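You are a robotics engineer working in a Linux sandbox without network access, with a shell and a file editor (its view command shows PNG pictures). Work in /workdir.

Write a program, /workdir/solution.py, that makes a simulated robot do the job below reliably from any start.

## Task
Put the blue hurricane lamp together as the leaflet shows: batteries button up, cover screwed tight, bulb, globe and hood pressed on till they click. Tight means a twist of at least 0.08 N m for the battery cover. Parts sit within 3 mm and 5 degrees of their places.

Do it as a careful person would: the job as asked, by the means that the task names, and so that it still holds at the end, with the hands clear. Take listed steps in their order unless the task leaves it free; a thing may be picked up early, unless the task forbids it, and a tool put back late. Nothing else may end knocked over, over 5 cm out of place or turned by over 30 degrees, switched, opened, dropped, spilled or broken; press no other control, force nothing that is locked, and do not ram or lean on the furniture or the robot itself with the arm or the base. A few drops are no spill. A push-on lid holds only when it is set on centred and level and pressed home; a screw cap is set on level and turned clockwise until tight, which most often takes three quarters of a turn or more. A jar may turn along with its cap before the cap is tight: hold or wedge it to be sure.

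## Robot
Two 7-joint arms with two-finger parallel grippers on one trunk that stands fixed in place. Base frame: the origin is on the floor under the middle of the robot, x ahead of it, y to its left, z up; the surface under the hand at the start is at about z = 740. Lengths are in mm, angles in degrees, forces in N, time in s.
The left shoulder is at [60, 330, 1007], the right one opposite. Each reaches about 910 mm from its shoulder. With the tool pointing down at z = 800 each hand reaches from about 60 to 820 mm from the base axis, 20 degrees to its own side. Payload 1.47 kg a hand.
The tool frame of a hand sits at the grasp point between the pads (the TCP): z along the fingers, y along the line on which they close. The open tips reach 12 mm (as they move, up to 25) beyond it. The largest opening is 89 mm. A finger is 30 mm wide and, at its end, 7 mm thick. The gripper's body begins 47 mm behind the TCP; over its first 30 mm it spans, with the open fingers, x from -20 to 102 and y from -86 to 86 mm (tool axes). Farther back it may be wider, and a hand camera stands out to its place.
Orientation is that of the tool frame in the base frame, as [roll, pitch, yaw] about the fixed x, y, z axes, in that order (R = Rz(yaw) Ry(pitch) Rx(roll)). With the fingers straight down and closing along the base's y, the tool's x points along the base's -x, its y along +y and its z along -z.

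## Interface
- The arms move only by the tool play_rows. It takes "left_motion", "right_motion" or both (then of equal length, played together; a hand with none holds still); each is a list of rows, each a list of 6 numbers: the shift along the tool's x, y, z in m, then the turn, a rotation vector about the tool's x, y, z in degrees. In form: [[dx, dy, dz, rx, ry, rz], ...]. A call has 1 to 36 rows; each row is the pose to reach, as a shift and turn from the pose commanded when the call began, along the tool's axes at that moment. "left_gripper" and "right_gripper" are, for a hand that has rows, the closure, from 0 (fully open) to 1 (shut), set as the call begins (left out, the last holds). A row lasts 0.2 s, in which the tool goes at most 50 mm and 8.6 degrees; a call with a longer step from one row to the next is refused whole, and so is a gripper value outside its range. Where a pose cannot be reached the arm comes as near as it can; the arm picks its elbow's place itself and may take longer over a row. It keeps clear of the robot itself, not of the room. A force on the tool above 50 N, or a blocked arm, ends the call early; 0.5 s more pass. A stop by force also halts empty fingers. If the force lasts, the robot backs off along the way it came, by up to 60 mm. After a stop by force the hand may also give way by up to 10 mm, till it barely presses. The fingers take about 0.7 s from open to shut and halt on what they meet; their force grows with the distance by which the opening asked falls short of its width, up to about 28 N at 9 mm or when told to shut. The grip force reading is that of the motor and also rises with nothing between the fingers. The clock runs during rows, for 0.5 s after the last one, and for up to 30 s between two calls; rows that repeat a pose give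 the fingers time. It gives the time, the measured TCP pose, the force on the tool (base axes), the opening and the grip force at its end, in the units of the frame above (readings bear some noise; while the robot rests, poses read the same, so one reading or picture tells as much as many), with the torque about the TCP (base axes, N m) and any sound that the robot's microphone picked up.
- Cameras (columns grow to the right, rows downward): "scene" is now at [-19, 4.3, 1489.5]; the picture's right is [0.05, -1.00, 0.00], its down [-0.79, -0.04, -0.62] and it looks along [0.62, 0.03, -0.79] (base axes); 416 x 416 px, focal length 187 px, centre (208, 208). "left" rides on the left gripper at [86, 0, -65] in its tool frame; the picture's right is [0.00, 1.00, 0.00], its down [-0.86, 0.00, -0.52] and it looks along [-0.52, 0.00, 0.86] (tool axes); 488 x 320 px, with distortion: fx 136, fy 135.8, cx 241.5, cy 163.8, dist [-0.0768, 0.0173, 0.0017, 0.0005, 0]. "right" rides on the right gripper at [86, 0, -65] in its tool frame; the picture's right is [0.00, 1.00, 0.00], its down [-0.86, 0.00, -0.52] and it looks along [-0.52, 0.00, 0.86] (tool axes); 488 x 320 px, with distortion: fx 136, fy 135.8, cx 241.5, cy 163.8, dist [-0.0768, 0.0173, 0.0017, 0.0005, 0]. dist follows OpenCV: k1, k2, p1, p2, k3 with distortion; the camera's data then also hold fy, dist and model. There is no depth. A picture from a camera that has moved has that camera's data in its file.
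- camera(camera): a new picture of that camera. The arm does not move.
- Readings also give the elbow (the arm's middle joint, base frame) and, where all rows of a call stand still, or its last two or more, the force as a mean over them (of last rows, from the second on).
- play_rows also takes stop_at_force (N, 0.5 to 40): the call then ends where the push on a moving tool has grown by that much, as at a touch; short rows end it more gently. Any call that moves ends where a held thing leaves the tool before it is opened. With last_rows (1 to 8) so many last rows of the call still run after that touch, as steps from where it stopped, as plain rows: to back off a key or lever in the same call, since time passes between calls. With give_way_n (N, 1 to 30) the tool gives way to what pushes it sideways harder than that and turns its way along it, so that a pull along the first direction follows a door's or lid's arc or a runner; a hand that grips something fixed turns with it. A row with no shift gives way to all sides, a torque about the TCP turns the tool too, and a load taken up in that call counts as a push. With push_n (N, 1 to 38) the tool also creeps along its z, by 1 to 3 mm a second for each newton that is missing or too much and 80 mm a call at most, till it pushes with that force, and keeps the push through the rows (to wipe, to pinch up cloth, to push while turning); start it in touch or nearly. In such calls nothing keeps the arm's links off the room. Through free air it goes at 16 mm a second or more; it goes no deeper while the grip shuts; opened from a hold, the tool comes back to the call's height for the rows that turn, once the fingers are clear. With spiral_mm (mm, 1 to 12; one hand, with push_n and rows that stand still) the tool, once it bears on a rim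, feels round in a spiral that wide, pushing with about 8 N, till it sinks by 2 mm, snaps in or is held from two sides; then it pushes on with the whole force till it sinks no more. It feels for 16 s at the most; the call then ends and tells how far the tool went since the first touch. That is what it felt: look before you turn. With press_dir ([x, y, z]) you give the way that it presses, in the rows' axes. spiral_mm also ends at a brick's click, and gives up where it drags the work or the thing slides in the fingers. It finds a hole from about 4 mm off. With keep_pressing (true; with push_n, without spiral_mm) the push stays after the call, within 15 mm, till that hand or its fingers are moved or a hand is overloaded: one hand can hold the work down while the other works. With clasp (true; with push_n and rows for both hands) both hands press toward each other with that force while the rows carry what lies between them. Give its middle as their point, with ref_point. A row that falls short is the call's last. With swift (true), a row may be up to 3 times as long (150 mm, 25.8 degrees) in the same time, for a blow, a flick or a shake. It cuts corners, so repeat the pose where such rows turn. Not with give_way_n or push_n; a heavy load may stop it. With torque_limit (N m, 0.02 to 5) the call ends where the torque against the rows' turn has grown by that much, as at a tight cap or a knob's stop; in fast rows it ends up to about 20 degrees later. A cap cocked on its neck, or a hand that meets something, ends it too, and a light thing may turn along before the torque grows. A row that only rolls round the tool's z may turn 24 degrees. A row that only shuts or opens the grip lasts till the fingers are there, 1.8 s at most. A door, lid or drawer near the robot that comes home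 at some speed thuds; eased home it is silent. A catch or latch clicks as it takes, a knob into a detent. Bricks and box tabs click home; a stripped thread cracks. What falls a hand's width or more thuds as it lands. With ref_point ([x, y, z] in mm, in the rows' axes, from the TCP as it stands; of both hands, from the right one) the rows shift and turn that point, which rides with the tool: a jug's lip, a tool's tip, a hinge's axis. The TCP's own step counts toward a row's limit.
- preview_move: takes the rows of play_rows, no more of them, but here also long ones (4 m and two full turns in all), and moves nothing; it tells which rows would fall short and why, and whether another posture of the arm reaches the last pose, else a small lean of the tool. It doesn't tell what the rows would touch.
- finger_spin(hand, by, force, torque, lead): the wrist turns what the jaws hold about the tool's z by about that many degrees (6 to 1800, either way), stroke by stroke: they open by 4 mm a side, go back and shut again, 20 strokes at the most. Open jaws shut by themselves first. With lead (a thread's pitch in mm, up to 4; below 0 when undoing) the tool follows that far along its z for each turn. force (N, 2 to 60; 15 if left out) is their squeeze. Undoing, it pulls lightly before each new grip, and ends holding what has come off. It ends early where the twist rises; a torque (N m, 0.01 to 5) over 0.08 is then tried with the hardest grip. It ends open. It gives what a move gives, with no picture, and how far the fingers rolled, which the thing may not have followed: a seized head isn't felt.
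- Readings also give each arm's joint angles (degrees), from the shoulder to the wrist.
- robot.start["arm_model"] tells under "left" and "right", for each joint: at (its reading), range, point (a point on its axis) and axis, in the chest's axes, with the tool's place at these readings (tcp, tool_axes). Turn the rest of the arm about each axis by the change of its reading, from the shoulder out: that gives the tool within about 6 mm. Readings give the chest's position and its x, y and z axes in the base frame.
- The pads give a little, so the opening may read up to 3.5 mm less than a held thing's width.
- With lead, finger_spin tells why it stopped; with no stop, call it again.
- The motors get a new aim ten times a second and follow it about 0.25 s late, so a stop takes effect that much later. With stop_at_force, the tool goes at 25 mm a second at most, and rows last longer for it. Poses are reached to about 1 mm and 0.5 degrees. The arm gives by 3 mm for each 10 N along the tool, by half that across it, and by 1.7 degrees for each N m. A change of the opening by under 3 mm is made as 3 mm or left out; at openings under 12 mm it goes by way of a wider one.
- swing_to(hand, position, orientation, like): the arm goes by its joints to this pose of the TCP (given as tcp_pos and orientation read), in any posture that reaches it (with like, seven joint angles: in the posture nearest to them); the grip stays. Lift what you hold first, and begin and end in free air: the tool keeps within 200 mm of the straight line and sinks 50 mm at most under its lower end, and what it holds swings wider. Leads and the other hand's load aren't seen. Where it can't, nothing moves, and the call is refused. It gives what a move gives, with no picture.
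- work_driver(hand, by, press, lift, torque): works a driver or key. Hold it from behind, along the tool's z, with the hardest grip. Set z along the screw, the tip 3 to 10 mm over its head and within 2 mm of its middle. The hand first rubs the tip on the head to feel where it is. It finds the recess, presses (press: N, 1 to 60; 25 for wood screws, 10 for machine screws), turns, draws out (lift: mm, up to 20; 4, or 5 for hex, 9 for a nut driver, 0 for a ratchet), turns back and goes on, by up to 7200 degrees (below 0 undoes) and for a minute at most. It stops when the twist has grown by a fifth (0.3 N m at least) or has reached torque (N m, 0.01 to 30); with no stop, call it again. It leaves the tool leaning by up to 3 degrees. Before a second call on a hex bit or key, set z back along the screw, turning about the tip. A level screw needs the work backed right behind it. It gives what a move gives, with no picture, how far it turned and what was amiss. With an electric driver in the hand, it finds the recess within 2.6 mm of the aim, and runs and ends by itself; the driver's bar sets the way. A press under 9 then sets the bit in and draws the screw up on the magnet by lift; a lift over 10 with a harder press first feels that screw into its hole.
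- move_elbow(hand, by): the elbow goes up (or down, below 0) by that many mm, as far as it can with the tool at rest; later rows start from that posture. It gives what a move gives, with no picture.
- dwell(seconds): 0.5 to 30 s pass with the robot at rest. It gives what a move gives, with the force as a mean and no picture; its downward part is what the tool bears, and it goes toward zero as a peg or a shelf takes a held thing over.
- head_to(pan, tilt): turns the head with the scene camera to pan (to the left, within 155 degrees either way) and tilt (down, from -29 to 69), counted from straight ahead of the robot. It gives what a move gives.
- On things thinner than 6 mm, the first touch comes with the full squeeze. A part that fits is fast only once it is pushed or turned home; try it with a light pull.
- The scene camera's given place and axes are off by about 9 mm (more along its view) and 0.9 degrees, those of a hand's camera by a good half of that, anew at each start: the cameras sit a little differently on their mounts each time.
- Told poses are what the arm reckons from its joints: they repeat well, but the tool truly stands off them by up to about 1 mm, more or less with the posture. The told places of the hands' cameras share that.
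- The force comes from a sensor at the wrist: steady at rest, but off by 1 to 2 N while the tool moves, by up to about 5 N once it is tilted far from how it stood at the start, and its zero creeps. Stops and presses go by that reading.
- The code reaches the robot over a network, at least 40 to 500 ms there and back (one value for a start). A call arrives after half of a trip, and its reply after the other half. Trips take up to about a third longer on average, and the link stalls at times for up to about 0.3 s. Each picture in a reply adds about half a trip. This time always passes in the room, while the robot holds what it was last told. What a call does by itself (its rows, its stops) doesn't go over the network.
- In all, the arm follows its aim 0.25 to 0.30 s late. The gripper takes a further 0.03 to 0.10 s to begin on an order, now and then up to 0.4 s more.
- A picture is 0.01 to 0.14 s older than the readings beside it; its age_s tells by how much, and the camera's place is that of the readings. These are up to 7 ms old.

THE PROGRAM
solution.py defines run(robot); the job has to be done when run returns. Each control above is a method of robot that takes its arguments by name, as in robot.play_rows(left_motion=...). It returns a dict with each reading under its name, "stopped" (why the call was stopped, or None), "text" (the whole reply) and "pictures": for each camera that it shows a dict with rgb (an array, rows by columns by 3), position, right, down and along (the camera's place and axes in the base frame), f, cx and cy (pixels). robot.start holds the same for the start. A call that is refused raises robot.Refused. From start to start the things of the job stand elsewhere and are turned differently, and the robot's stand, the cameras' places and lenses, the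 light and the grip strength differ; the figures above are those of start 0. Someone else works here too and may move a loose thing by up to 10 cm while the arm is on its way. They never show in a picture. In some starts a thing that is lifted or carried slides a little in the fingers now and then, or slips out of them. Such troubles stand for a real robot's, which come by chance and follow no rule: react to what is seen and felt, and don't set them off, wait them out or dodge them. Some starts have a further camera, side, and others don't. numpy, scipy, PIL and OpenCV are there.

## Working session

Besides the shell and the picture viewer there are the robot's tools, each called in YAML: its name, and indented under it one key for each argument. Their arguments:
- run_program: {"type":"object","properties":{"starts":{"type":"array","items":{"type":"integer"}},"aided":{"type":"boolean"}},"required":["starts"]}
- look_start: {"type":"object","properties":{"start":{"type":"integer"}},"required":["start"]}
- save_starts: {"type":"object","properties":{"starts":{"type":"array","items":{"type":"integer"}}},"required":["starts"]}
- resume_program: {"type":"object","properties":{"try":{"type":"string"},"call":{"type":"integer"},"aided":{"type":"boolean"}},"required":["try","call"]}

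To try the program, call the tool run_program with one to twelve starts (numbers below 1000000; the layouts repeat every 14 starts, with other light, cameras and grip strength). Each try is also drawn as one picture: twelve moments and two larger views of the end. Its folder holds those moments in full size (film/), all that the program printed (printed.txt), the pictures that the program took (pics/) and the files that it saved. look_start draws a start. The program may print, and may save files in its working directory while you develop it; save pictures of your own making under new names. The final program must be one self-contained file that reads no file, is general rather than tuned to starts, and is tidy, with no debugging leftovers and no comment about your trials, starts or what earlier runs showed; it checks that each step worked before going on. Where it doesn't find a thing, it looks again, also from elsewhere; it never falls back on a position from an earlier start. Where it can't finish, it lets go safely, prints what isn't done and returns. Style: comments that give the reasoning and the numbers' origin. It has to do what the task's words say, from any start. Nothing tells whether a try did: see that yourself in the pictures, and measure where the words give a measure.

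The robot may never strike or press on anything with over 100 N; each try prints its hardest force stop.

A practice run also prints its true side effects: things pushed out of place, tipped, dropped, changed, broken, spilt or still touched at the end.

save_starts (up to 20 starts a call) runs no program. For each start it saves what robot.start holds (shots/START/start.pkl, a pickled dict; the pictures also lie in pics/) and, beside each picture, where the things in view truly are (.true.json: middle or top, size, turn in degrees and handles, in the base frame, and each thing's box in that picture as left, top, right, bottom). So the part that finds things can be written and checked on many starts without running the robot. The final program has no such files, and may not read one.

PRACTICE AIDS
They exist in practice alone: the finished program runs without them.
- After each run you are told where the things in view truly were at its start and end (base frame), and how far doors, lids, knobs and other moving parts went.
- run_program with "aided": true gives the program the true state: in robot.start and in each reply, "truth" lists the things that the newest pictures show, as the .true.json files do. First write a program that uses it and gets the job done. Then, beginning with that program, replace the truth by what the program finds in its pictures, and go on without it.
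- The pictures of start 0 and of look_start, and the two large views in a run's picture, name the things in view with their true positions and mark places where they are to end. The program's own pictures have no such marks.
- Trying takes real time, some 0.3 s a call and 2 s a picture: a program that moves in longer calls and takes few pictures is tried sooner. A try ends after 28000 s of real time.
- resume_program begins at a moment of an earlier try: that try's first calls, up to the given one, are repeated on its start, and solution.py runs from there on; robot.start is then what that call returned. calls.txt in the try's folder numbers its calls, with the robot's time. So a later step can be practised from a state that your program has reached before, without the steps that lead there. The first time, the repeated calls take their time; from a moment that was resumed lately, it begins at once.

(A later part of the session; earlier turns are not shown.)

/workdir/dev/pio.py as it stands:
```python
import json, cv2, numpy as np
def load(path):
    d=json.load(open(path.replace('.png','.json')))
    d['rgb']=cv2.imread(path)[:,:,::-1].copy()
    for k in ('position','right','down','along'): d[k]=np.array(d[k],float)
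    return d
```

```bash
cd /workdir && cat src/p6_job.py
```

```text
# ------------------------------------------------------------------------------ the job

# Nothing on the table is taller than the leaflet (265 mm), so this is safe before any look.
UNSEEN = np.full(CELLS.shape[:2], TABLE + 270)
# How freely a part may sit otherwise in the hand than it was last known to (tool axes):
# the jaws centre and square it, but it can slide and swivel between the pads.
IN_HAND = np.array([3, 0.3, 3, 0.5, 4, 0.5])
# Distant pictures leave a mount 2 to 3 mm off along the view; each close one may trim it.
MOUNT_TRIM = np.array([1.5, 1.5, 1.5, 0.03, 0.03, 0.03])
# Where each hand looks from: x, y from the middle of the work toward its side, and twist.
VANTAGES = [(540, 230, 90), (610, 80, 0), (510, 0, -80), (560, 160, -130)]
ERRANDS_PER_STEP = 8


class Job:
    def __init__(self, robot):
        self.arms = [Arm(robot, "left"), Arm(robot, "right")]
        self.to_do = list(LEAFLET)
        self.wells = [pose(well, spin(UP * bearing(well))) for well in WELLS]
        self.lamp, self.loose = Part(BASE, np.eye(4)), []
        self.relief, self.table = UNSEEN, None
        self.calibrated = self.surveyed = False
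        self.errands = self.setbacks = 0

    @property
    def parts(self):
        return [self.lamp, *self.loose]

    def terrain(self, without=None):
        return Terrain(self.relief, [part for part in self.parts if part is not without])

    def travel(self, arm, goal, terrain=None):
        points = body(arm.grip) if arm.grip else hand_points(round(float(arm.read("width"))))
        arm.follow(arm.route(arm.tool, goal, terrain or self.terrain(), points))

    def go_home(self, arm):
        self.travel(arm, arm.home)
        arm.reset_posture()

    # ---- finding things

    def tour(self, arm, lap):
        """Pictures of the table from above; each further lap takes them from elsewhere."""
        views, terrain, points = [], Terrain(UNSEEN, []), hand_points(FULL_OPENING)
        for x, y, twist in VANTAGES:
            place = np.array([x - 70 * lap, 90 + y * arm.side, 1060])
            camera = bearing(place - arm.shoulder) + twist * arm.side * (-1) ** lap
            # The camera looks 31 degrees off the fingers; the tilt takes back some of that.
            goal = above(facing(place, camera, spin(UP * camera) @ [0, -10, 0]), terrain, points)
            way = arm.route(arm.tool, goal, terrain, points)
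            if arm.can_follow(way):
                arm.follow(way)
                views.append(arm.look())
        self.go_home(arm)
        return views

    def calibrate(self, views):
        """Finds how the cameras sit on their mounts from the three large blue parts, which
        must come out at the same places on the table in all pictures."""
        mounts, marks = [arm.mount for arm in self.arms], []
        for mount in mounts:
            mount[:] = 0
        for shape in (BASE, COVER, HOOD):
            marks += [part for part in guesses(views, shape, marks, slack=5) if apart(part, marks)][:1]
        fit(views, marks, reaches=(10, 8, 8, 6, 6, 4, 4, 3), mounts=mounts)
        for view in views:
            view.mask_hand()

    def survey(self):
        """Finds the lamp, the loose parts and what else is on the table."""
        wanted = Counter([self.lamp.shape] + [step.shape for step in self.to_do])
        views = []
        for lap in range(3):
            for arm in self.arms:
                views += self.tour(arm, lap)
            if not self.calibrated:
                self.calibrate(views)
            table, found = table_top(views), []
            # The large and the colourful first, as they then explain part of the pictures;
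            # and twice, since of two parts side by side only one may stand out at first.
            for shape in [self.lamp.shape, COVER, HOOD, BATTERY, GLOBE, BULB] * 2:
                if count := wanted[shape] - sum(part.shape is shape for part in found):
                    found += find(views, shape, count, found, table,
                                  self.parts if self.calibrated else ())
            if len(found) == wanted.total():
                break
        found.sort(key=lambda part: part.shape is not self.lamp.shape)
        if not found or found[0].shape is not self.lamp.shape:
            raise Setback("the lamp's base is not to be seen")
        fit(views, found, reaches=(3, 2, 2),
            mounts=[] if self.calibrated else [arm.mount for arm in self.arms])
        self.lamp, *self.loose = found
        self.table, self.relief = table, survey_relief(views, table, found)
        self.calibrated = self.surveyed = True

    def check_surroundings(self, view, known):
        """Any part close by and in plain view has to be where it was last seen."""
        for part in self.parts:
            sight = part.middle - view.frame[:3, 3]
            if np.linalg.norm(sight) < 300 and view.shows(part.hull, view.project(part.hull)).all():
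                edges = view.edges(part, known)
                if len(edges.points) > 30 and view.scan(edges, SHIFTS[4:-4, 4:-4]).max() < 0.25:
                    raise Setback(f"the {part.shape.name} is no longer where it was")

    def sight(self, arm, part=None):
        """Corrects the place of a part on the table, and that of the one in the hand, from
        one picture: the camera's own error is then the same for both."""
        view, load = arm.look(), arm.load if arm.grip else None
        known = [*self.parts, load] if load else self.parts
        if part:
            nudge(view, part, known, SHIFTS)
        targets = [target for target in (part, load) if target]
        fit([view], targets, [other for other in known if other not in targets],
            play={load: (arm.tool[:3, :3], IN_HAND)})
        if load:
            arm.grip = arm.grip._replace(held=inverse(arm.tool) @ load.frame)
        if part and agreement([view], part, known) < 0.35:
            raise Setback(f"the {part.shape.name} is no longer where it was")
        if not load:
            fit([view], [part], known, (4, 3, 2), mounts=[arm.mount], mount_play=MOUNT_TRIM)
        if self.surveyed:
            self.check_surroundings(view, known)

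    # ---- choosing what to do

    def best_first(self, options):
        """By cost; after setbacks with some chance in it, so as not to repeat the same try."""
        chance = np.random.default_rng(self.setbacks).random(len(options)) * self.setbacks
        return [options[k] for k in np.argsort([option.cost for option in options] + chance)][:20]

    def seats(self, step):
        if step.shape is BATTERY:
            return [self.lamp.frame @ well for well in self.wells]
        return turns(shifted(self.lamp.frame, UP * step.seat))

    def deliveries(self, step):
        """Each arm and grip that can put the part on the lamp, with its best ways to do so."""
        terrain = self.terrain(without=self.lamp)
        return [(arm, grip, puts) for arm in self.arms for grip in step.grips
                if (puts := holds(arm, grip, self.seats(step), terrain)[:4])]

    def direct(self, part, deliveries, terrain):
        return [Errand(pick.cost + put.cost, arm, part, grip, pick, put)
                for arm, grip, puts in deliveries
                for pick in holds(arm, grip, turns(part.frame), terrain)[:4] for put in puts]

    def stopovers(self, step, terrain):
        """Ways for the part to rest on bare table where both arms reach well, each with the
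        cost of going on from there. Failing a way on, more upright counts as progress."""
        shape, deliveries, found = step.shape, self.deliveries(step), []
        room = ndimage.distance_transform_edt(self.table & (terrain.levels[0] <= TABLE)) * CELL
        merit = np.minimum(room, 90) - 0.4 * np.linalg.norm(CELLS - (500, 20), axis=-1)
        merit[room < np.hypot(shape.radius, shape.height / 2) + 10] = -np.inf
        for _ in range(4):
            place = CELLS.reshape(-1, 2)[merit.argmax()]
            if merit.max() == -np.inf:
                break
            merit[np.linalg.norm(CELLS - place, axis=-1) < 70] = -np.inf
            for tilt, headings in shape.rests:
                # Nothing is stood on its head, nor the bulb on its pin.
                for heading in headings[::2] if tilt < 180 and (tilt or shape is not BULB) else ():
                    part = Part.resting(shape, place, heading, tilt)
                    costs = [errand.cost for errand in self.direct(part, deliveries, terrain)]
                    found.append((min(costs, default=100 + tilt), part))
        return found

    def set_downs(self, arm, grip, stopovers, terrain):
        return [hold._replace(cost=hold.cost + onward) for onward, part in stopovers
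                for hold in holds(arm, grip, turns(part.frame), terrain)[:1]]

    def indirect(self, part, step, terrain):
        stopovers, found = self.stopovers(step, terrain), []
        for arm, grip in itertools.product(self.arms, step.grips + step.spares):
            if picks := holds(arm, grip, turns(part.frame), terrain)[:2]:
                puts = sorted(self.set_downs(arm, grip, stopovers, terrain), key=lambda put: put.cost)
                found += [Errand(pick.cost + put.cost, arm, part, grip, pick, put)
                          for pick in picks for put in puts[:2]]
        return found

    def choose(self, step):
        """What to fetch and how: straight to the lamp if possible, else to a stopover, from
        where the other hand or a better grip takes it on."""
        parts = [(part, self.terrain(without=part)) for part in self.loose if part.shape is step.shape]
        if not parts:
            raise Setback(f"the {step.shape.name} is not to be seen")
        whole, deliveries = self.terrain(), self.deliveries(step)
        for straight in (True, False):
            options = [errand for part, terrain in parts
                       for errand in (self.direct(part, deliveries, terrain) if straight
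                                      else self.indirect(part, step, terrain))]
            for errand in self.best_first(options):
                if feasible(errand.arm, [(errand.pick.tool, hand_points(errand.grip.opening)),
                                         (errand.put.tool, body(errand.grip))], whole):
                    return errand
        raise Setback(f"neither hand can take the {step.shape.name} as it lies")

    def first_feasible(self, arm, options):
        terrain = self.terrain()
        return next((hold for hold in self.best_first(options)
                     if feasible(arm, [(hold.tool, body(arm.grip))], terrain)), None)

    # ---- handling

    def pick_up(self, errand):
        _, arm, part, grip, pick, _ = errand
        in_part, terrain = inverse(part.frame) @ pick.tool, self.terrain()
        arm.set_opening(grip.opening)
        hover = above(pick.tool, terrain, hand_points(grip.opening))
        self.travel(arm, hover)
        self.sight(arm, part)
        goal = part.frame @ in_part
        arm.follow([shifted(goal, UP * (hover[2, 3] - goal[2, 3]))])
        # The fingers pass the part on both sides: any touch on the way down is a surprise.
        if arm.feel(goal) and arm.tool[2, 3] > goal[2, 3] + 2.5:
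            raise Setback(f"the fingers met something on the way down to the {part.shape.name}")
        arm.set_opening(0)
        if abs(arm.read("width") - grip.width) > 4:
            arm.set_opening(grip.opening)
            raise Setback(f"the {arm.hand} hand has missed the {part.shape.name}")
        self.loose.remove(part)
        arm.grip = grip._replace(width=round(float(arm.read("width")), 1))
        arm.rise(40)
        self.sight(arm)

    def let_go(self, arm, free):
        arm.ease(free)
        part, opening = arm.load, arm.grip.opening
        arm.set_opening(opening)
        return part

    def set_down(self, arm, step):
        """Puts what the hand holds on bare table."""
        terrain = self.terrain()
        put = self.first_feasible(
            arm, self.set_downs(arm, arm.grip, self.stopovers(step, terrain), terrain))
        if put is None:
            raise Setback(f"there is no place to set the {step.shape.name} down")
        self.travel(arm, above(put.tool, terrain, body(arm.grip)))
        self.sight(arm)
        goal = put.frame @ inverse(arm.grip.held)
        arm.follow([shifted(goal, UP * (arm.tool[2, 3] - goal[2, 3]))])
        free = arm.bearing_force()
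        if not arm.feel(shifted(goal, 8 * UP)):
            arm.feel(shifted(goal, -8 * UP), step=1.5, force=3)
        if arm.tool[2, 3] > goal[2, 3] + 6:
            raise Setback(f"something is in the way of the {step.shape.name}")
        part = self.let_go(arm, free)
        self.loose.append(Part.resting(part.shape, part.middle, bearing(put.frame[:3, 2]),
                                       lean(put.frame[:3, 2])))

    # ---- putting on

    def gap(self, arm, step):
        """How far the part in the hand still is above its seat."""
        return arm.load.frame[2, 3] - TABLE - step.seat

    def land(self, arm, step, seat):
        """Lines the part up over its seat (a frame in the lamp's) and lowers it to a touch.
        Returns the force reading in free air."""
        def tool(height):
            return shifted(self.lamp.frame @ seat @ inverse(arm.grip.held), UP * (height - step.seat))

        terrain = self.terrain()
        self.travel(arm, above(tool(step.rim + 60), terrain, body(arm.grip)))
        self.sight(arm, self.lamp)
        arm.follow([tool(arm.load.frame[2, 3] - TABLE)])
        if not arm.feel(tool(step.rim + 12)):
            # From this near, the picture is good to half a millimetre.
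            self.sight(arm, self.lamp)
            arm.follow([tool(step.rim + 8)])
        free = arm.bearing_force()
        arm.lower(tool(step.seat - 6))
        return free

    def slide_in(self, arm, step, free):
        """A battery sinks freely into its well from up to 1.7 mm off. If it has landed on the
        rim, it is tried on a ring of places, lifted in between so as not to drag the base."""
        landed = arm.tool
        for angle in range(0, 360, 60):
            if abs(self.gap(arm, step) - (step.rim - step.seat)) > 6:
                break
            aside = shifted(landed, spin(UP * angle) @ [2.4, 0, 0])
            arm.rise(7)
            arm.follow([shifted(aside, 4 * UP)])
            arm.lower(shifted(aside, UP * (step.seat - step.rim - 6)))
        return self.gap(arm, step) < 6

    def screw_on(self, arm, step, free):
        """The thread has a pitch of 4 mm and takes two turns, so the cover lands 8 mm high
        and a twist that rises much sooner means it is cocked. The twist asked is nearly twice
        the 0.08 N m required, and half of what would turn the loaded base on the table."""
        if self.gap(arm, step) > 15:
            return False
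        arm.ease(free + 2)
        reply = arm.call("finger_spin", hand=arm.hand, by=1080, force=30, torque=0.15, lead=4)
        rolled = abs(reply["fingers rolled"])
        if "twist" in (reply["stopped"] or "") and rolled > 450:
            return True
        arm.call("finger_spin", hand=arm.hand, by=-rolled - 90, force=30, lead=-4)
        arm.play([arm.tool], **{f"{arm.hand}_gripper": 1})
        return False

    def press_on(self, arm, step, free):
        """The latches take about 16 N. A light pull then shows whether one has caught: a
        loose part comes along, a latched one holds the hand back by some 5 N."""
        if self.gap(arm, step) > step.rim - step.seat + 7:
            return False
        arm.feel_round(24)
        arm.ease(free)
        resting = arm.bearing_force()
        arm.rise(4)
        fast = resting - arm.bearing_force() > 3
        arm.rise(-4)
        return fast

    def put_on(self, arm, step, frame):
        seat = inverse(self.lamp.frame) @ frame
        fasten = {BATTERY: self.slide_in, COVER: self.screw_on}.get(step.shape, self.press_on)
        for _ in range(3):
            free = self.land(arm, step, seat)
            if fasten(arm, step, free):
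                break
            print(f"The {step.shape.name} has not gone home; lining it up again.")
        else:
            raise Setback(f"the {step.shape.name} won't go home")
        self.let_go(arm, free)
        self.lamp.shape = self.lamp.shape.joined(step.shape, seat[:3, 3])
        self.wells = [well for well in self.wells if np.linalg.norm(well[:3, 3] - seat[:3, 3]) > 5]
        self.to_do.pop(0)
        self.errands = self.setbacks = 0

    def advance(self):
        """One errand toward the next step of the leaflet."""
        step = self.to_do[0]
        self.errands += 1
        if not self.surveyed:
            self.survey()
        errand = self.choose(step)
        arm = errand.arm
        self.pick_up(errand)
        # A grip that is none of the step's own may still do, but only these are known to
        # keep the hand clear of the lamp.
        put = None
        if any(abs(inverse(grip.held) @ arm.grip.held - np.eye(4))[:3, :3].max() < 0.3
               for grip in step.grips):
            put = self.first_feasible(
                arm, holds(arm, arm.grip, self.seats(step), self.terrain(without=self.lamp)))
        if put:
            self.put_on(arm, step, put.frame)
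        else:
            self.set_down(arm, step)
        self.go_home(arm)

    def recover(self):
        """After a setback: hands empty and out of the way, and nothing taken as known."""
        self.setbacks += 1
        self.surveyed = False
        for arm in self.arms:
            for _ in range(2):
                with contextlib.suppress(Setback, arm.robot.Refused):
                    if arm.grip:
                        self.set_down(arm, self.to_do[0])
            with contextlib.suppress(Setback, arm.robot.Refused):
                if arm.grip:
                    arm.feel(shifted(arm.tool, UP * (TABLE - arm.load.hull[:, 2].min())))
                    arm.set_opening(arm.grip.opening)
                self.go_home(arm)
                arm.set_opening(FULL_OPENING)


def run(robot):
    job = Job(robot)
    for arm in job.arms:
        arm.reset_posture()
    while job.to_do and job.errands < ERRANDS_PER_STEP:
        try:
            job.advance()
        except (Setback, robot.Refused) as trouble:
            print(f"Setback: {trouble}.")
            job.recover()
    if job.to_do:
        print("Not done:", ", ".join(step.shape.name for step in job.to_do))
    else:
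        print("The lamp is put together.")
```

```bash
cd /workdir && cat dev/hooks.py dev/ed.py dev/replay.py dev/t9.py dev/t12.py dev/t8.py xb.sh lg.sh; ls runs; ls dev
```

```text
# ---- dev logging
import time, traceback, pickle, builtins
np.set_printoptions(precision=1,suppress=True,linewidth=220)
LOG=[]; STATE=dict(n=0,truth=[],pics=0,clock=0)
def log(*a):
    LOG.append(' '.join(map(str,a)))
    with open('log.txt','a') as f: f.write(LOG[-1]+'\n')
def print(*a): log('PRINT',*a); builtins.print(f"[{STATE['n']}]",*a)
_call=Arm.call
def call(self,control,**k):
    t0=time.time()
    try: r=_call(self,control,**k)
    except self.robot.Refused as e: log('REFUSED',control,e); raise
    STATE['n']+=1; STATE['clock']=r.get('clock',STATE['clock'])
    if r.get('truth') and control=='camera': STATE['truth']=r['truth']
    extra=[l for l in r['text'].split('\n') if not l.startswith(('clock','left_','right_','chest','head','left joints','right joints'))] if control!='camera' else ''
    o={a:(b if not a.endswith('motion') else len(b)) for a,b in k.items() if a not in('hand','like','position','orientation','press_dir','camera')}
    log(f"#{STATE['n']} {STATE['clock']} {self.hand[0]} {control} {list(o.values())} at {self.tool[:3,3]} F {self.read('contact_force')} w {self.read('width')} j {self.read('joint angles').round().astype(int)} el {self.read('elbow')[2]:.0f}",extra or '')
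    return r
Arm.call=call
_cf=Arm.can_follow
def can_follow(self,c):
    try: t=self.robot.preview_move(**self.rows(c))['text']
    except self.robot.Refused as e: t='REFUSED '+str(e)
    STATE['n']+=1
    log('  preview',self.hand,len(c),t[:200]); return 'every row is in reach' in t
Arm.can_follow=can_follow
def _draw(v,parts,others,name):
    im=cv2.resize((255*(v.colour.clip(0,255)/255.)**.75).astype(np.uint8)[:,:,::-1],None,fx=2,fy=2,interpolation=cv2.INTER_CUBIC)
    for p in parts:
        for q in (v.edges(p,[*parts,*others]).pixels+.5)*2-.5: cv2.circle(im,(int(q[0]*8),int(q[1]*8)),4,(0,0,255),-1,cv2.LINE_AA,3)
    cv2.imwrite(name,im)
_look=Arm.look
def look(self):
    v=_look(self); STATE['view']=v; v.n=STATE['n']; return v
Arm.look=look
def _tr(p):
    c=[t for t in STATE['truth'] if p.shape.name in t['name'] and 'holder' not in t['name'] and (p.shape.name!='battery' or 'yellow' in t['name'])]
    if not c: return ''
    m=carry(p.frame,[0,0,20]) if p.shape.name=='base' else p.middle
    t=min(c,key=lambda t:np.linalg.norm(np.array(t['centre'])-m)); return f"err {m-t['centre']} at {[round(c) for c in t['centre']]} y{t['yaw']:.0f} tilt {t['tilt']}/{lean(p.axis):.0f}"
def _th(arm):
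    p=arm.load; c=[t for t in STATE['truth'] if p.shape.name in t['name'] and 'holder' not in t['name'] and (p.shape.name!='battery' or 'yellow' in t['name'])]
    if not c: return ''
    t=min(c,key=lambda t:np.linalg.norm(np.array(t['centre'])-p.middle)); return carry(inverse(arm.tool),t['centre'])
_sight=Job.sight
def sight(self,arm,part=None):
    f0=part.frame.copy() if part else None; h0=arm.grip.held.copy() if arm.grip else None
    STATE.setdefault('dump',[]).append(dict(n=STATE['n']+1,hand=arm.hand,mount=arm.mount.copy(),width=float(arm.read('width')),tool=arm.tool,held=h0,load=arm.grip and arm.grip.shape.name,part=None if part is None else self.parts.index(part),parts=[(p.shape.name,p.frame.copy()) for p in self.parts],todo=len(self.to_do),wells=[w.copy() for w in self.wells]))
    try: return _sight(self,arm,part)
    finally:
        STATE['dump'][-1]['truth']=STATE['truth']
        v=STATE['view']; ts=[t for t in (part,arm.load if arm.grip else None) if t]; o=[p for p in self.parts if p is not part]
        if part: log(f"  sight {part.shape.name} moved {part.frame[:3,3]-f0[:3,3]} {rotvec(part.frame[:3,:3]@f0[:3,:3].T)[2]:.1f} agree {agreement([v],part,ts+o):.2f}",_tr(part),'mount',arm.mount[:3])
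        if arm.grip: d=arm.grip.held; log(f"  held {arm.grip.shape.name} moved {d[:3,3]-h0[:3,3]} {rotvec(d[:3,:3]@h0[:3,:3].T)} agree {agreement([v],ts[-1],ts+o):.2f}",_tr(ts[-1]),'TRUEHELD',_th(arm))
        _draw(v,ts,o,f"fit_{STATE['n']:03d}.jpg")
Job.sight=sight
_survey=Job.survey
def survey(self):
    t0=time.process_time(); _survey(self)
    log('SURVEY',f'{time.process_time()-t0:.0f}s cpu',[a.mount for a in self.arms])
    for p in self.parts: log('   ',p.shape.name,p.middle,f'tilt {lean(p.axis):.0f} head {bearing(p.axis):.0f}')
    h=self.terrain().levels[0]; f=cv2.applyColorMap(((h-TABLE).clip(0,255)).astype(np.uint8),cv2.COLORMAP_TURBO); f[self.table&(h<=TABLE)]=90
    cv2.imwrite(f"map_{STATE['n']:03d}.png",f[::-1,::-1])
    pickle.dump(dict(relief=self.relief,table=self.table,parts=[(p.shape.name,p.frame) for p in self.parts],mounts=[a.mount for a in self.arms]),open(f"survey_{STATE['n']:03d}.pkl",'wb'))
Job.survey=survey
_choose=Job.choose
def choose(self,step):
    t0=time.process_time(); e=_choose(self,step)
    log(f"CHOOSE {step.shape.name} {e.arm.hand} grip {[g is e.grip for g in step.grips+step.spares].index(True)} cost {e.pick.cost:.1f}+{e.put.cost:.1f} pick {e.pick.tool[:3,3]} tw {e.arm.attitude(e.pick.tool)[1]:.0f} put {e.put.tool[:3,3]} tw {e.arm.attitude(e.put.tool)[1]:.0f} {time.process_time()-t0:.1f}s")
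    return e
Job.choose=choose
for _n in ('slide_in','screw_on','press_on'):
    def _w(f,_n=_n):
        def g(self,arm,step,*a):
            g0=self.gap(arm,step); r=f(self,arm,step,*a); log(f"FASTEN {step.shape.name} gap {g0:.1f} -> {self.gap(arm,step) if arm.grip else 0:.1f} {r}"); return r
        return g
    setattr(Job,_n,_w(getattr(Job,_n)))
_run=run
def run(robot):
    t0=time.time()
    try: _run(robot)
    except Exception: log(traceback.format_exc()); raise
    finally:
        pickle.dump(STATE.get('dump',[]),open('sights.pkl','wb')); builtins.print(f"{STATE['n']} calls, clock {STATE['clock']}, real {time.time()-t0:.0f}s")
def rep(p,a,b):
    p='/workdir/'+p; s=open(p).read(); assert s.count(a)==1,(p,s.count(a),a); open(p,'w').write(s.replace(a,b))
def cut(p,a,z,b):
    p='/workdir/'+p; s=open(p).read(); assert s.count(a)==1,(p,s.count(a),a); i=s.index(a); j=s.index(z,i) if z else len(s); open(p,'w').write(s[:i]+b+s[j:])
P1,P2,P3,P4,P5,P6,H='src/p1_model.py','src/p2_vision.py','src/p3_search.py','src/p4_arm.py','src/p5_plan.py','src/p6_job.py','dev/hooks.py'
import pickle
from data import *
SHAPES={s.name:s for s in (BASE,BATTERY,COVER,BULB,GLOBE,HOOD)}
SEATS=[(COVER,30),(BULB,84.5),(GLOBE,73.5),(HOOD,151)]
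def lampshape(todo,wells):
    s=BASE
    for w in WELLS:
        if not any(np.linalg.norm(x[:3,3]-w)<5 for x in wells): s=s.joined(BATTERY,w)
    for sh,z in SEATS[:max(4-todo,0)]: s=s.joined(sh,np.array([0,0,z]))
    return s
class S: pass
def sights(run):
    d=glob.glob(f'/workdir/runs/{run}*')[0] if not run.startswith('/') else run
    calls=[int(l.split()[0]) for l in open(d+'/calls.txt') if l.split()[-1]=='camera']
    pics=[f for f in sorted(glob.glob(d+'/pics/*.png'),key=lambda f:int(f.split('/')[-1].split('_')[0])) if not f.split('/')[-1].startswith('000')]
    at=dict(zip(calls[len(calls)-len(pics):],pics)); out={}
    for e in pickle.load(open(d+'/sights.pkl','rb')):
        if e['n'] not in at: continue
        s=S(); s.e=e; s.n=e['n']; s.path=at[e['n']]; s.tool=e['tool']; out[s.n]=s
    return out
def prep(s):
    e=s.e; pic=load(s.path); s.view=View(pic,e['tool'],e['width'],e['mount'].copy()); s.view.rgb=pic['rgb']; s.view.name=str(s.n)
    s.parts=[Part(lampshape(e['todo'],e['wells']) if n=='base' else SHAPES[n],f.copy()) for n,f in e['parts']]
    s.part=None if e['part'] is None else s.parts[e['part']]
    s.load=Part(SHAPES[e['load']],e['tool']@e['held']) if e['load'] else None
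    s.targets=[t for t in (s.part,s.load) if t]; s.others=[p for p in s.parts if p is not s.part]
    return s
def zoom(v,parts,others=(),sc=6,pad=12,dots=True,about=None):
    px=np.vstack([v.project(p.hull) for p in (about or parts)]); lo=np.maximum(px.min(0)-pad,0).astype(int); hi=np.minimum(px.max(0)+pad,v.size).astype(int)
    im=(255*(v.rgb/255.)**.7).astype(np.uint8)[lo[1]:hi[1],lo[0]:hi[0],::-1]
    im=cv2.resize(im,None,fx=sc,fy=sc,interpolation=cv2.INTER_CUBIC)
    if dots:
      for p in parts:
        e=v.edges(p,[*parts,*others]); lk=v.likeness(e,e.pixels[:,None])[:,0]
        for q,l in zip((e.pixels-lo+.5)*sc-.5,lk): cv2.circle(im,(int(q[0]*8),int(q[1]*8)),10,(0,255,0) if l>.5 else (0,255,255) if l>.1 else (0,0,255),-1,cv2.LINE_AA,3)
    return im
def row(ims,out='/workdir/view/a.png',cols=None):
    h=max(i.shape[0] for i in ims); w=max(i.shape[1] for i in ims)
    sheet([cv2.copyMakeBorder(i,0,h-i.shape[0],0,w-i.shape[1],0) for i in ims],cols or len(ims),out)
from replay import *
import os; ss=sights(os.environ.get('R','022'))
ims=[]
for n in map(int,sys.argv[2:]):
    s=prep(ss[n]); f0=[t.frame.copy() for t in s.targets]
    fit([s.view],s.targets,s.others,reaches=(9,6,4,3,2),play={s.load:(s.tool[:3,:3],np.array([3, 0.3, 3, 0.5, 4, 0.5]))}); print(n,[(t.shape.name,round(agreement([s.view],t,s.targets+s.others),2),t.frame[:3,3]-f[:3,3]) for t,f in zip(s.targets,f0)])
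    ims+=[zoom(s.view,s.targets,s.others,sc=int(sys.argv[1]),pad=25)]
row(ims,cols=2)
from replay import *
import os
def camcalls(d):
    calls=[int(l.split()[0]) for l in open(d+'/calls.txt') if l.split()[-1]=='camera']
    pics=[f for f in sorted(glob.glob(d+'/pics/*.png'),key=lambda f:int(f.split('/')[-1].split('_')[0])) if not f.split('/')[-1].startswith('000')]
    return dict(zip(calls[len(calls)-len(pics):],pics))
def surveyviews(run,n,count=8,first=None):
    d=glob.glob(f'/workdir/runs/{run}*')[0]; sv=pickle.load(open(d+f'/survey_{n:03d}.pkl','rb')); M=dict(zip(('left','right'),sv['mounts']))
    c=camcalls(d); ks=[k for k in c if k<=n][-count:]
    return [mkview(c[k],M[c[k].split('_')[-1][:-4]]) for k in ks[:first]],sv
if __name__=='__main__':
    views,sv=surveyviews('028_start5',242,24,8)
    known=[Part(SHAPES[n],f) for n,f in sv['parts']]
    print([(p.shape.name,p.middle) for p in known])
    for h in (16.4,): print(seeds(views,BATTERY,h,known,sv['table']))
    tried=guesses(views,BATTERY,known,sv['table'])
    for p in tried[:5]:
        fit(views,[p],known,reaches=(4,3,2)); print(p.middle,round(lean(p.axis)),round(bearing(p.axis)),agreement(views,p,known))
    p=tried[0]
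    row([zoom(v,[p],known,sc=6,pad=10) for v in views if v.shows(p.middle,v.project(p.middle))],cols=4)
import glob,sys,time,pickle
import data
from data import *
for f in sorted(glob.glob('/workdir/src/p[456]*.py')): exec(compile(open(f).read(),f,'exec'),globals())
ref=pickle.load(open('/workdir/dev/ref2.pkl','rb')); NS={s.name:s for s in SH.values()}
class R: start={}
feasible=lambda *a: True
for n in map(int,sys.argv[1:]):
    views,mounts=survey(n); views=[v for v in views if v.tool[2,3]>1000]
    for h in mounts: mounts[h][:]=ref[n][0][h]
    for v in views: v.mask_hand()
    P=[Part.resting(NS[k],Part(NS[k],f).middle,bearing(f[:3,2] if lean(f[:3,2])>10 else f[:3,0])+180*(n==17 and k=='globe'),round(lean(f[:3,2])/10)*(88/9 if k=='bulb' else 10)) for k,f in ref[n][1]]
    j=Job(R); j.lamp=[p for p in P if p.shape is BASE][0]; j.loose=[p for p in P if p is not j.lamp]
    j.table=table_top(views); j.relief=survey_relief(views,j.table,P); print('==',n,n%14,j.lamp.middle[:2].round())
    h=j.terrain().levels[0]; f=cv2.applyColorMap(((h-TABLE)*2).clip(0,255).astype(np.uint8),cv2.COLORMAP_TURBO); f[j.table&(h<=TABLE)]=90; cv2.imwrite(f'/workdir/view/map{n}.png',f[::-1,::-1])
    while j.to_do:
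        st=j.to_do[0]; t0=time.time()
        try: e=j.choose(st)
        except Setback as x: print('   ',x); j.loose.remove([p for p in j.loose if p.shape is st.shape][0]); j.to_do.pop(0); continue
        direct=np.linalg.norm(e.put.frame[:2,3]-j.lamp.middle[:2])<30
        if e.cost>5 or not direct: print(f"   {st.shape.name} {e.arm.hand} grip {[g is e.grip for g in st.grips+st.spares].index(True)} cost {e.pick.cost:.1f}+{e.put.cost:.1f} pick {e.pick.tool[:3,3].round()} tw {e.arm.attitude(e.pick.tool)[1]:.0f} put {e.put.tool[:3,3].round()} tw {e.arm.attitude(e.put.tool)[1]:.0f} {'' if direct else 'RELAY'} {time.time()-t0:.1f}s")
        j.loose.remove(e.part)
        if direct:
            seat=inverse(j.lamp.frame)@e.put.frame; j.lamp.shape=j.lamp.shape.joined(st.shape,seat[:3,3]); j.wells=[w for w in j.wells if np.linalg.norm(w[:3,3]-seat[:3,3])>5]; j.to_do.pop(0)
        else: j.loose.append(Part.resting(st.shape,Part(st.shape,e.put.frame).middle,bearing(e.put.frame[:3,2]),lean(e.put.frame[:3,2])))
#!/bin/bash
cat src/p[1-5]*.py dev/x_head.py $1 > solution.py
#!/bin/bash
grep -v "^#.*play_rows\|swing_to\|preview\|^#.*camera\|^    " runs/$1/log.txt | cut -c1-${2:-170}
002_start1
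003_start0
004_start0
006_start0
007_start0
008_start0
009_start0
010_start0
011_start0
012_start0
013_start0
014_start0
015_start0
016_start0
017_start0
018_start0
019_start0
020_start14
020_start15
021_start16
021_start17
021_start18
021_start19
021_start20
021_start21
021_start22
021_start23
021_start24
021_start25
021_start26
021_start27
022_start0
023_start1
023_start2
023_start3
023_start4
024_start2
025_start2
026_start0
027_start0
028_start1
028_start2
028_start3
028_start4
028_start5
028_start6
base0.py
base1.py
collect.py
core0.py
data.py
e10.py
e11.py
e12.py
e13.py
e3.py
e4.py
e5.py
e6.py
e7.py
e8.py
e9.py
ed.py
explore1.py
explore2.py
geomfit.py
hooks.py
pio.py
rect.py
ref.pkl
ref2.pkl
replay.py
t1.py
t10.py
t11.py
t12.py
t13.py
t2.py
t3.py
t4.py
t5.py
t6.py
t6b.py
t7.py
t8.py
t9.py
x1.py
x2.py
x_head.py
```

```bash
cd /workdir && cat dev/data.py dev/x_head.py; ls runs/028_start1; ./lg.sh 028_start1 190 | head -120
```

```text
import glob, json, re, sys, time, numpy as np, cv2
sys.path.insert(0,'/workdir/dev')
from pio import load
ns={}
for f in sorted(glob.glob('/workdir/src/p[123]*.py')): exec(compile(open(f).read(),f,'exec'),globals())
np.set_printoptions(precision=2,suppress=True,linewidth=200)
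CAM=pose([86,0,-65],spin(rotvec(np.array([[0,1,0],unit([-.856,0,-.517]),unit([-.517,0,.856])]).T)))
def mkview(path,mount,width=88.8):
    pic=load(path); axes=np.transpose([pic[k] for k in('right','down','along')])
    tool=pose(pic['position'],spin(rotvec(axes)))@inverse(CAM)
    v=View(pic,tool,width,mount); v.name=path.split('/')[-1][:-4]; v.rgb=pic['rgb']; return v
def survey(n):
    d=glob.glob(f'/workdir/runs/02[01]_start{n}')[0]; mounts=dict(left=np.zeros(6),right=np.zeros(6))
    fs=[f for f in sorted(glob.glob(d+'/pics/*.png')) if int(f.split('/')[-1][:3])>2]
    return [mkview(f,mounts[f.split('_')[-1][:-4]]) for f in fs],mounts
SH={'lamp base':BASE,'yellow battery':BATTERY,'battery cover':COVER,'lamp bulb':BULB,'lamp globe':GLOBE,'lamp hood':HOOD}
def truth(n):
    out={}
    for f in glob.glob(f'/workdir/shots/{n%14}/pics/*.true.json')+glob.glob(f'/workdir/shots/{n%14+14}/pics/*.true.json'):
        t=json.load(open(f)); t=t.get('things',t) if isinstance(t,dict) else t
        for o in t:
            if o['name'] in SH: out[o['name'],round(o['centre'][0]/5),round(o['centre'][1]/5)]=o
    return list(out.values())
def draw(v,parts,sc=2,others=()):
    im=(255*(v.rgb/255.)**.75).astype(np.uint8)[:,:,::-1].copy(); im[np.isfinite(v.free)]=im[np.isfinite(v.free)]*np.array([.8,1,.8])+[0,20,0]
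    im=cv2.resize(im,None,fx=sc,fy=sc,interpolation=cv2.INTER_CUBIC)
    for p in parts:
        e=v.edges(p,[*parts,*others])
        for q in (e.pixels+.5)*sc-.5: im[int(np.clip(q[1]+.5,0,im.shape[0]-1)),int(np.clip(q[0]+.5,0,im.shape[1]-1))]=(0,0,255)
    cv2.putText(im,v.name,(3,12),0,.4,(0,255,255)); return im
def sheet(ims,cols,out='/workdir/view/a.png'):
    ims=list(ims)
    while len(ims)%cols: ims.append(ims[0]*0)
    cv2.imwrite(out,np.vstack([np.hstack(ims[i:i+cols]) for i in range(0,len(ims),cols)]))
np.set_printoptions(precision=2,suppress=True,linewidth=220)
def show(a,tag=''):
    print(tag,a.tool[:3,3],'F',a.read('contact_force'),'mF',a.readings.get(a.hand+'_mean force'),'M',a.read('moment').tolist(),'w',a.read('width'))
def tr(r,*names):
    for t in r.get('truth',[]):
        if any(n in t['name'] for n in names): print('   ',t['name'],t['centre'],t['yaw'],t['tilt'])
calls.txt
film
film.png
fit_035.jpg
fit_040.jpg
fit_043.jpg
fit_046.jpg
fit_059.jpg
fit_064.jpg
fit_067.jpg
fit_070.jpg
fit_083.jpg
fit_088.jpg
fit_091.jpg
fit_104.jpg
fit_109.jpg
fit_112.jpg
fit_115.jpg
fit_128.jpg
fit_133.jpg
fit_136.jpg
fit_139.jpg
log.txt
map_031.png
map_186.png
map_221.png
map_256.png
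map_291.png
map_326.png
map_361.png
map_396.png
pics
printed.txt
sights.pkl
solution.py
survey_031.pkl
survey_186.pkl
survey_221.pkl
survey_256.pkl
survey_291.pkl
survey_326.pkl
survey_361.pkl
survey_396.pkl
SURVEY 9s cpu [array([-2.3, -2.4, -3.1,  0.2, -0.5,  0.1]), array([ -0.1,   3.8, -11.8,   0.3,  -0.2,  -0.2])]
CHOOSE battery left grip 0 cost 0.0+0.0 pick [597.7 282.9 804.5] tw 5 put [538.7 147.2 811.5] tw 12 0.1s
  sight battery moved [-0.2 -2.4  0. ] -0.3 agree 0.76 err [-0.5  0.5 -0.2] at [594, 280, 770] y163 tilt 0/0 mount [-2.3 -2.7 -2.6]
  held battery moved [-0.4  0.1 -0.4] [-0.   0.1  0. ] agree 0.79 err [-1.4  0.8 -0.7] at [595, 280, 811] y163 tilt 0/0 TRUEHELD [-3.1  0.8 33.6]
  sight base moved [ 0.9 -0.5  0. ] -0.6 agree 0.80 err [ 0.   0.6 -0. ] at [514, 150, 760] y21 tilt 0/0 mount [-2.3 -2.7 -2.6]
  held battery moved [0.9 0.1 0.4] [-0.1  0.4  0. ] agree 0.77 err [-0.3  0.3 -0.5] at [536, 147, 870] y155 tilt 1/0 TRUEHELD [-3.4  0.3 34.2]
  sight base moved [-0.1 -0.4  0. ] 0.4 agree 0.81 err [-0.1  0.2  0. ] at [514, 150, 760] y21 tilt 0/0 mount [-2.3 -2.7 -2.6]
  held battery moved [ 0.8  0.  -0.3] [-0.1 -0.2  0. ] agree 0.75 err [ 0.8 -0.   0.3] at [535, 147, 822] y154 tilt 1/0 TRUEHELD [-3.6  0.1 34.6]
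FASTEN battery gap 0.7 -> 0.7 True
CHOOSE battery left grip 1 cost 0.2+0.0 pick [661.1 206.4 804.5] tw -3 put [504.5 174.4 811.5] tw -50 0.1s
  sight battery moved [-0.9 -2.   0. ] 0.1 agree 0.70 err [-0.9  0.3 -0.2] at [665, 203, 770] y-34 tilt 0/0 mount [-2.3 -2.8 -2.4]
  held battery moved [-0.9 -0.3 -1.3] [ 0.6 -0.4  0. ] agree 0.81 err [-1.   0.5 -0.1] at [665, 203, 811] y-34 tilt 0/1 TRUEHELD [ 4.4  0.2 33.4]
  sight base moved [ 0.3 -0.   0. ] 0.2 agree 0.81 err [0.2 0.2 0. ] at [514, 150, 760] y21 tilt 0/0 mount [-2.3 -2.8 -2.4]
  held battery moved [0.8 0.2 1.6] [-0.1  0.7  0. ] agree 0.81 err [ 0.   0.9 -1.7] at [506, 169, 869] y-88 tilt 0/1 TRUEHELD [ 4.6  0.5 33.3]
  sight base moved [-0.2 -0.   0. ] -0.3 agree 0.80 err [-0.   0.1  0. ] at [514, 150, 760] y21 tilt 0/0 mount [-2.3 -2.8 -2.4]
  held battery moved [ 1.   0.2 -0.4] [-0.2  0.4  0. ] agree 0.82 err [ 0.3 -0.4 -0.6] at [506, 170, 823] y-88 tilt 0/1 TRUEHELD [ 4.1  0.4 34. ]
FASTEN battery gap 0.1 -> 0.1 True
CHOOSE battery left grip 3 cost 1.3+0.5 pick [798.2 119.5 798.5] tw 18 put [552.9  48.6 798.5] tw 53 1.0s
  sight battery moved [-2.1 -2.5  0. ] 0.1 agree 0.65 err [-0.6  0.1 -0.2] at [802, 117, 770] y-146 tilt 0/0 mount [-2.3 -2.9 -1.4]
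  held battery moved [ 0.8 -0.1 -0.3] [0.1 0.  0.1] agree 0.60 err [-0.7  0.6  0.1] at [802, 116, 810] y-146 tilt 0/0 TRUEHELD [-6.   0.6 28.5]
  held battery moved [0.6 0.1 0.5] [0.  0.1 0. ] agree 0.59 err [-0.6 -0.9  0.2] at [350, -54, 844] y94 tilt 0/0 TRUEHELD [-7.1  0.  28.3]
CHOOSE battery left grip 1 cost 0.0+0.2 pick [347.5 -50.9 804.5] tw -7 put [497.7 130.  811.5] tw 76 0.1s
  sight battery moved [-0.7  0.5 -0. ] -0.3 agree 0.72 err [-1.2  0.2 -0.3] at [350, -54, 770] y94 tilt 0/0 mount [-2.3 -2.6 -1.9]
  held battery moved [-1.  -0.5 -0.5] [ 1.1 -0.6  0. ] agree 0.80 err [ 0.1  1.1 -0.6] at [349, -54, 811] y93 tilt 1/1 TRUEHELD [ 4.2  0.7 33.7]
  sight base moved [-0.3  1.1  0. ] 0.4 agree 0.85 err [-0.4  1.2  0. ] at [514, 150, 760] y21 tilt 0/0 mount [-2.3 -2.6 -1.9]
  held battery moved [1.6 0.1 0.1] [-0.3  0.6  0. ] agree 0.76 err [ 0.8 -0.6 -0.4] at [499, 135, 869] y-155 tilt 1/1 TRUEHELD [ 4.5 -1.  33.9]
  sight base moved [ 0.1 -0.2  0. ] -0.4 agree 0.81 err [-0.3  1.   0. ] at [514, 150, 760] y21 tilt 0/0 mount [-2.3 -2.6 -1.9]
  held battery moved [-0.5  0.1 -0.3] [-0.2 -0.3 -0. ] agree 0.80 err [ 0.6 -0.7 -0.4] at [499, 135, 823] y-154 tilt 0/0 TRUEHELD [ 4.4 -1.  33.7]
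FASTEN battery gap 0.1 -> 0.1 True
CHOOSE cover left grip 0 cost 0.0+0.0 pick [483.1 -10.8 816.6] tw -6 put [513.7 151.  846.6] tw -2 0.1s
  sight cover moved [-0.  -0.6  0. ] -0.8 agree 0.77 err [ 0.1 -0.5  0. ] at [483, -11, 773] y-134 tilt 0/0 mount [-2.3 -3.2 -0.9]
  held cover moved [-0.4 -0.2 -0.7] [ 0.4 -0.5  0. ] agree 0.86 err [-0.  -0.1  0.2] at [483, -11, 814] y-134 tilt 0/1 TRUEHELD [-0.1 -0.  43.1]
  sight base moved [0.6 0.1 0. ] -1.6 agree 0.78 err [0.3 1.2 0. ] at [514, 150, 760] y21 tilt 0/0 mount [-2.3 -3.2 -0.9]
  held cover moved [0.5 0.  1.3] [0.1 0.8 0. ] agree 0.84 err [ 0.2  0.1 -0.4] at [513, 151, 872] y-112 tilt 0/1 TRUEHELD [-0.2  0.3 43.8]
  sight base moved [-0.  -0.9  0. ] -1.1 agree 0.83 err [0.2 0.3 0. ] at [514, 150, 760] y21 tilt 0/0 mount [-2.3 -3.2 -0.9]
  held cover moved [0.4 0.  0.5] [-0.1  0.5  0. ] agree 0.84 err [ 0.9 -0.5 -0.9] at [514, 151, 826] y-114 tilt 0/1 TRUEHELD [-0.9  0.1 43.8]
#146 291.3 l finger_spin [1080, 30, 0.15, 4] at [512.1 150.9 848.8] F [-0.1  0.2  0.2] w 48.3 j [ -24   19   48  121  -18   49 -127] el 1273 ['fingers rolled: 678.0', 'strokes: 6', 'stopped:
FASTEN cover gap 6.6 -> 1.1 True
PRINT Setback: neither hand can take the bulb as it lies.
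SURVEY 7s cpu [array([-2.3, -3.2, -0.9,  0.2, -0.5,  0.1]), array([ -0.1,   3.8, -11.8,   0.3,  -0.2,  -0.2])]
PRINT Setback: neither hand can take the bulb as it lies.
SURVEY 7s cpu [array([-2.3, -3.2, -0.9,  0.2, -0.5,  0.1]), array([ -0.1,   3.8, -11.8,   0.3,  -0.2,  -0.2])]
PRINT Setback: neither hand can take the bulb as it lies.
SURVEY 7s cpu [array([-2.3, -3.2, -0.9,  0.2, -0.5,  0.1]), array([ -0.1,   3.8, -11.8,   0.3,  -0.2,  -0.2])]
PRINT Setback: neither hand can take the bulb as it lies.
SURVEY 7s cpu [array([-2.3, -3.2, -0.9,  0.2, -0.5,  0.1]), array([ -0.1,   3.8, -11.8,   0.3,  -0.2,  -0.2])]
PRINT Setback: neither hand can take the bulb as it lies.
SURVEY 6s cpu [array([-2.3, -3.2, -0.9,  0.2, -0.5,  0.1]), array([ -0.1,   3.8, -11.8,   0.3,  -0.2,  -0.2])]
PRINT Setback: neither hand can take the bulb as it lies.
SURVEY 6s cpu [array([-2.3, -3.2, -0.9,  0.2, -0.5,  0.1]), array([ -0.1,   3.8, -11.8,   0.3,  -0.2,  -0.2])]
PRINT Setback: neither hand can take the bulb as it lies.
SURVEY 6s cpu [array([-2.3, -3.2, -0.9,  0.2, -0.5,  0.1]), array([ -0.1,   3.8, -11.8,   0.3,  -0.2,  -0.2])]
PRINT Setback: neither hand can take the bulb as it lies.
PRINT Not done: bulb, globe, hood
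```

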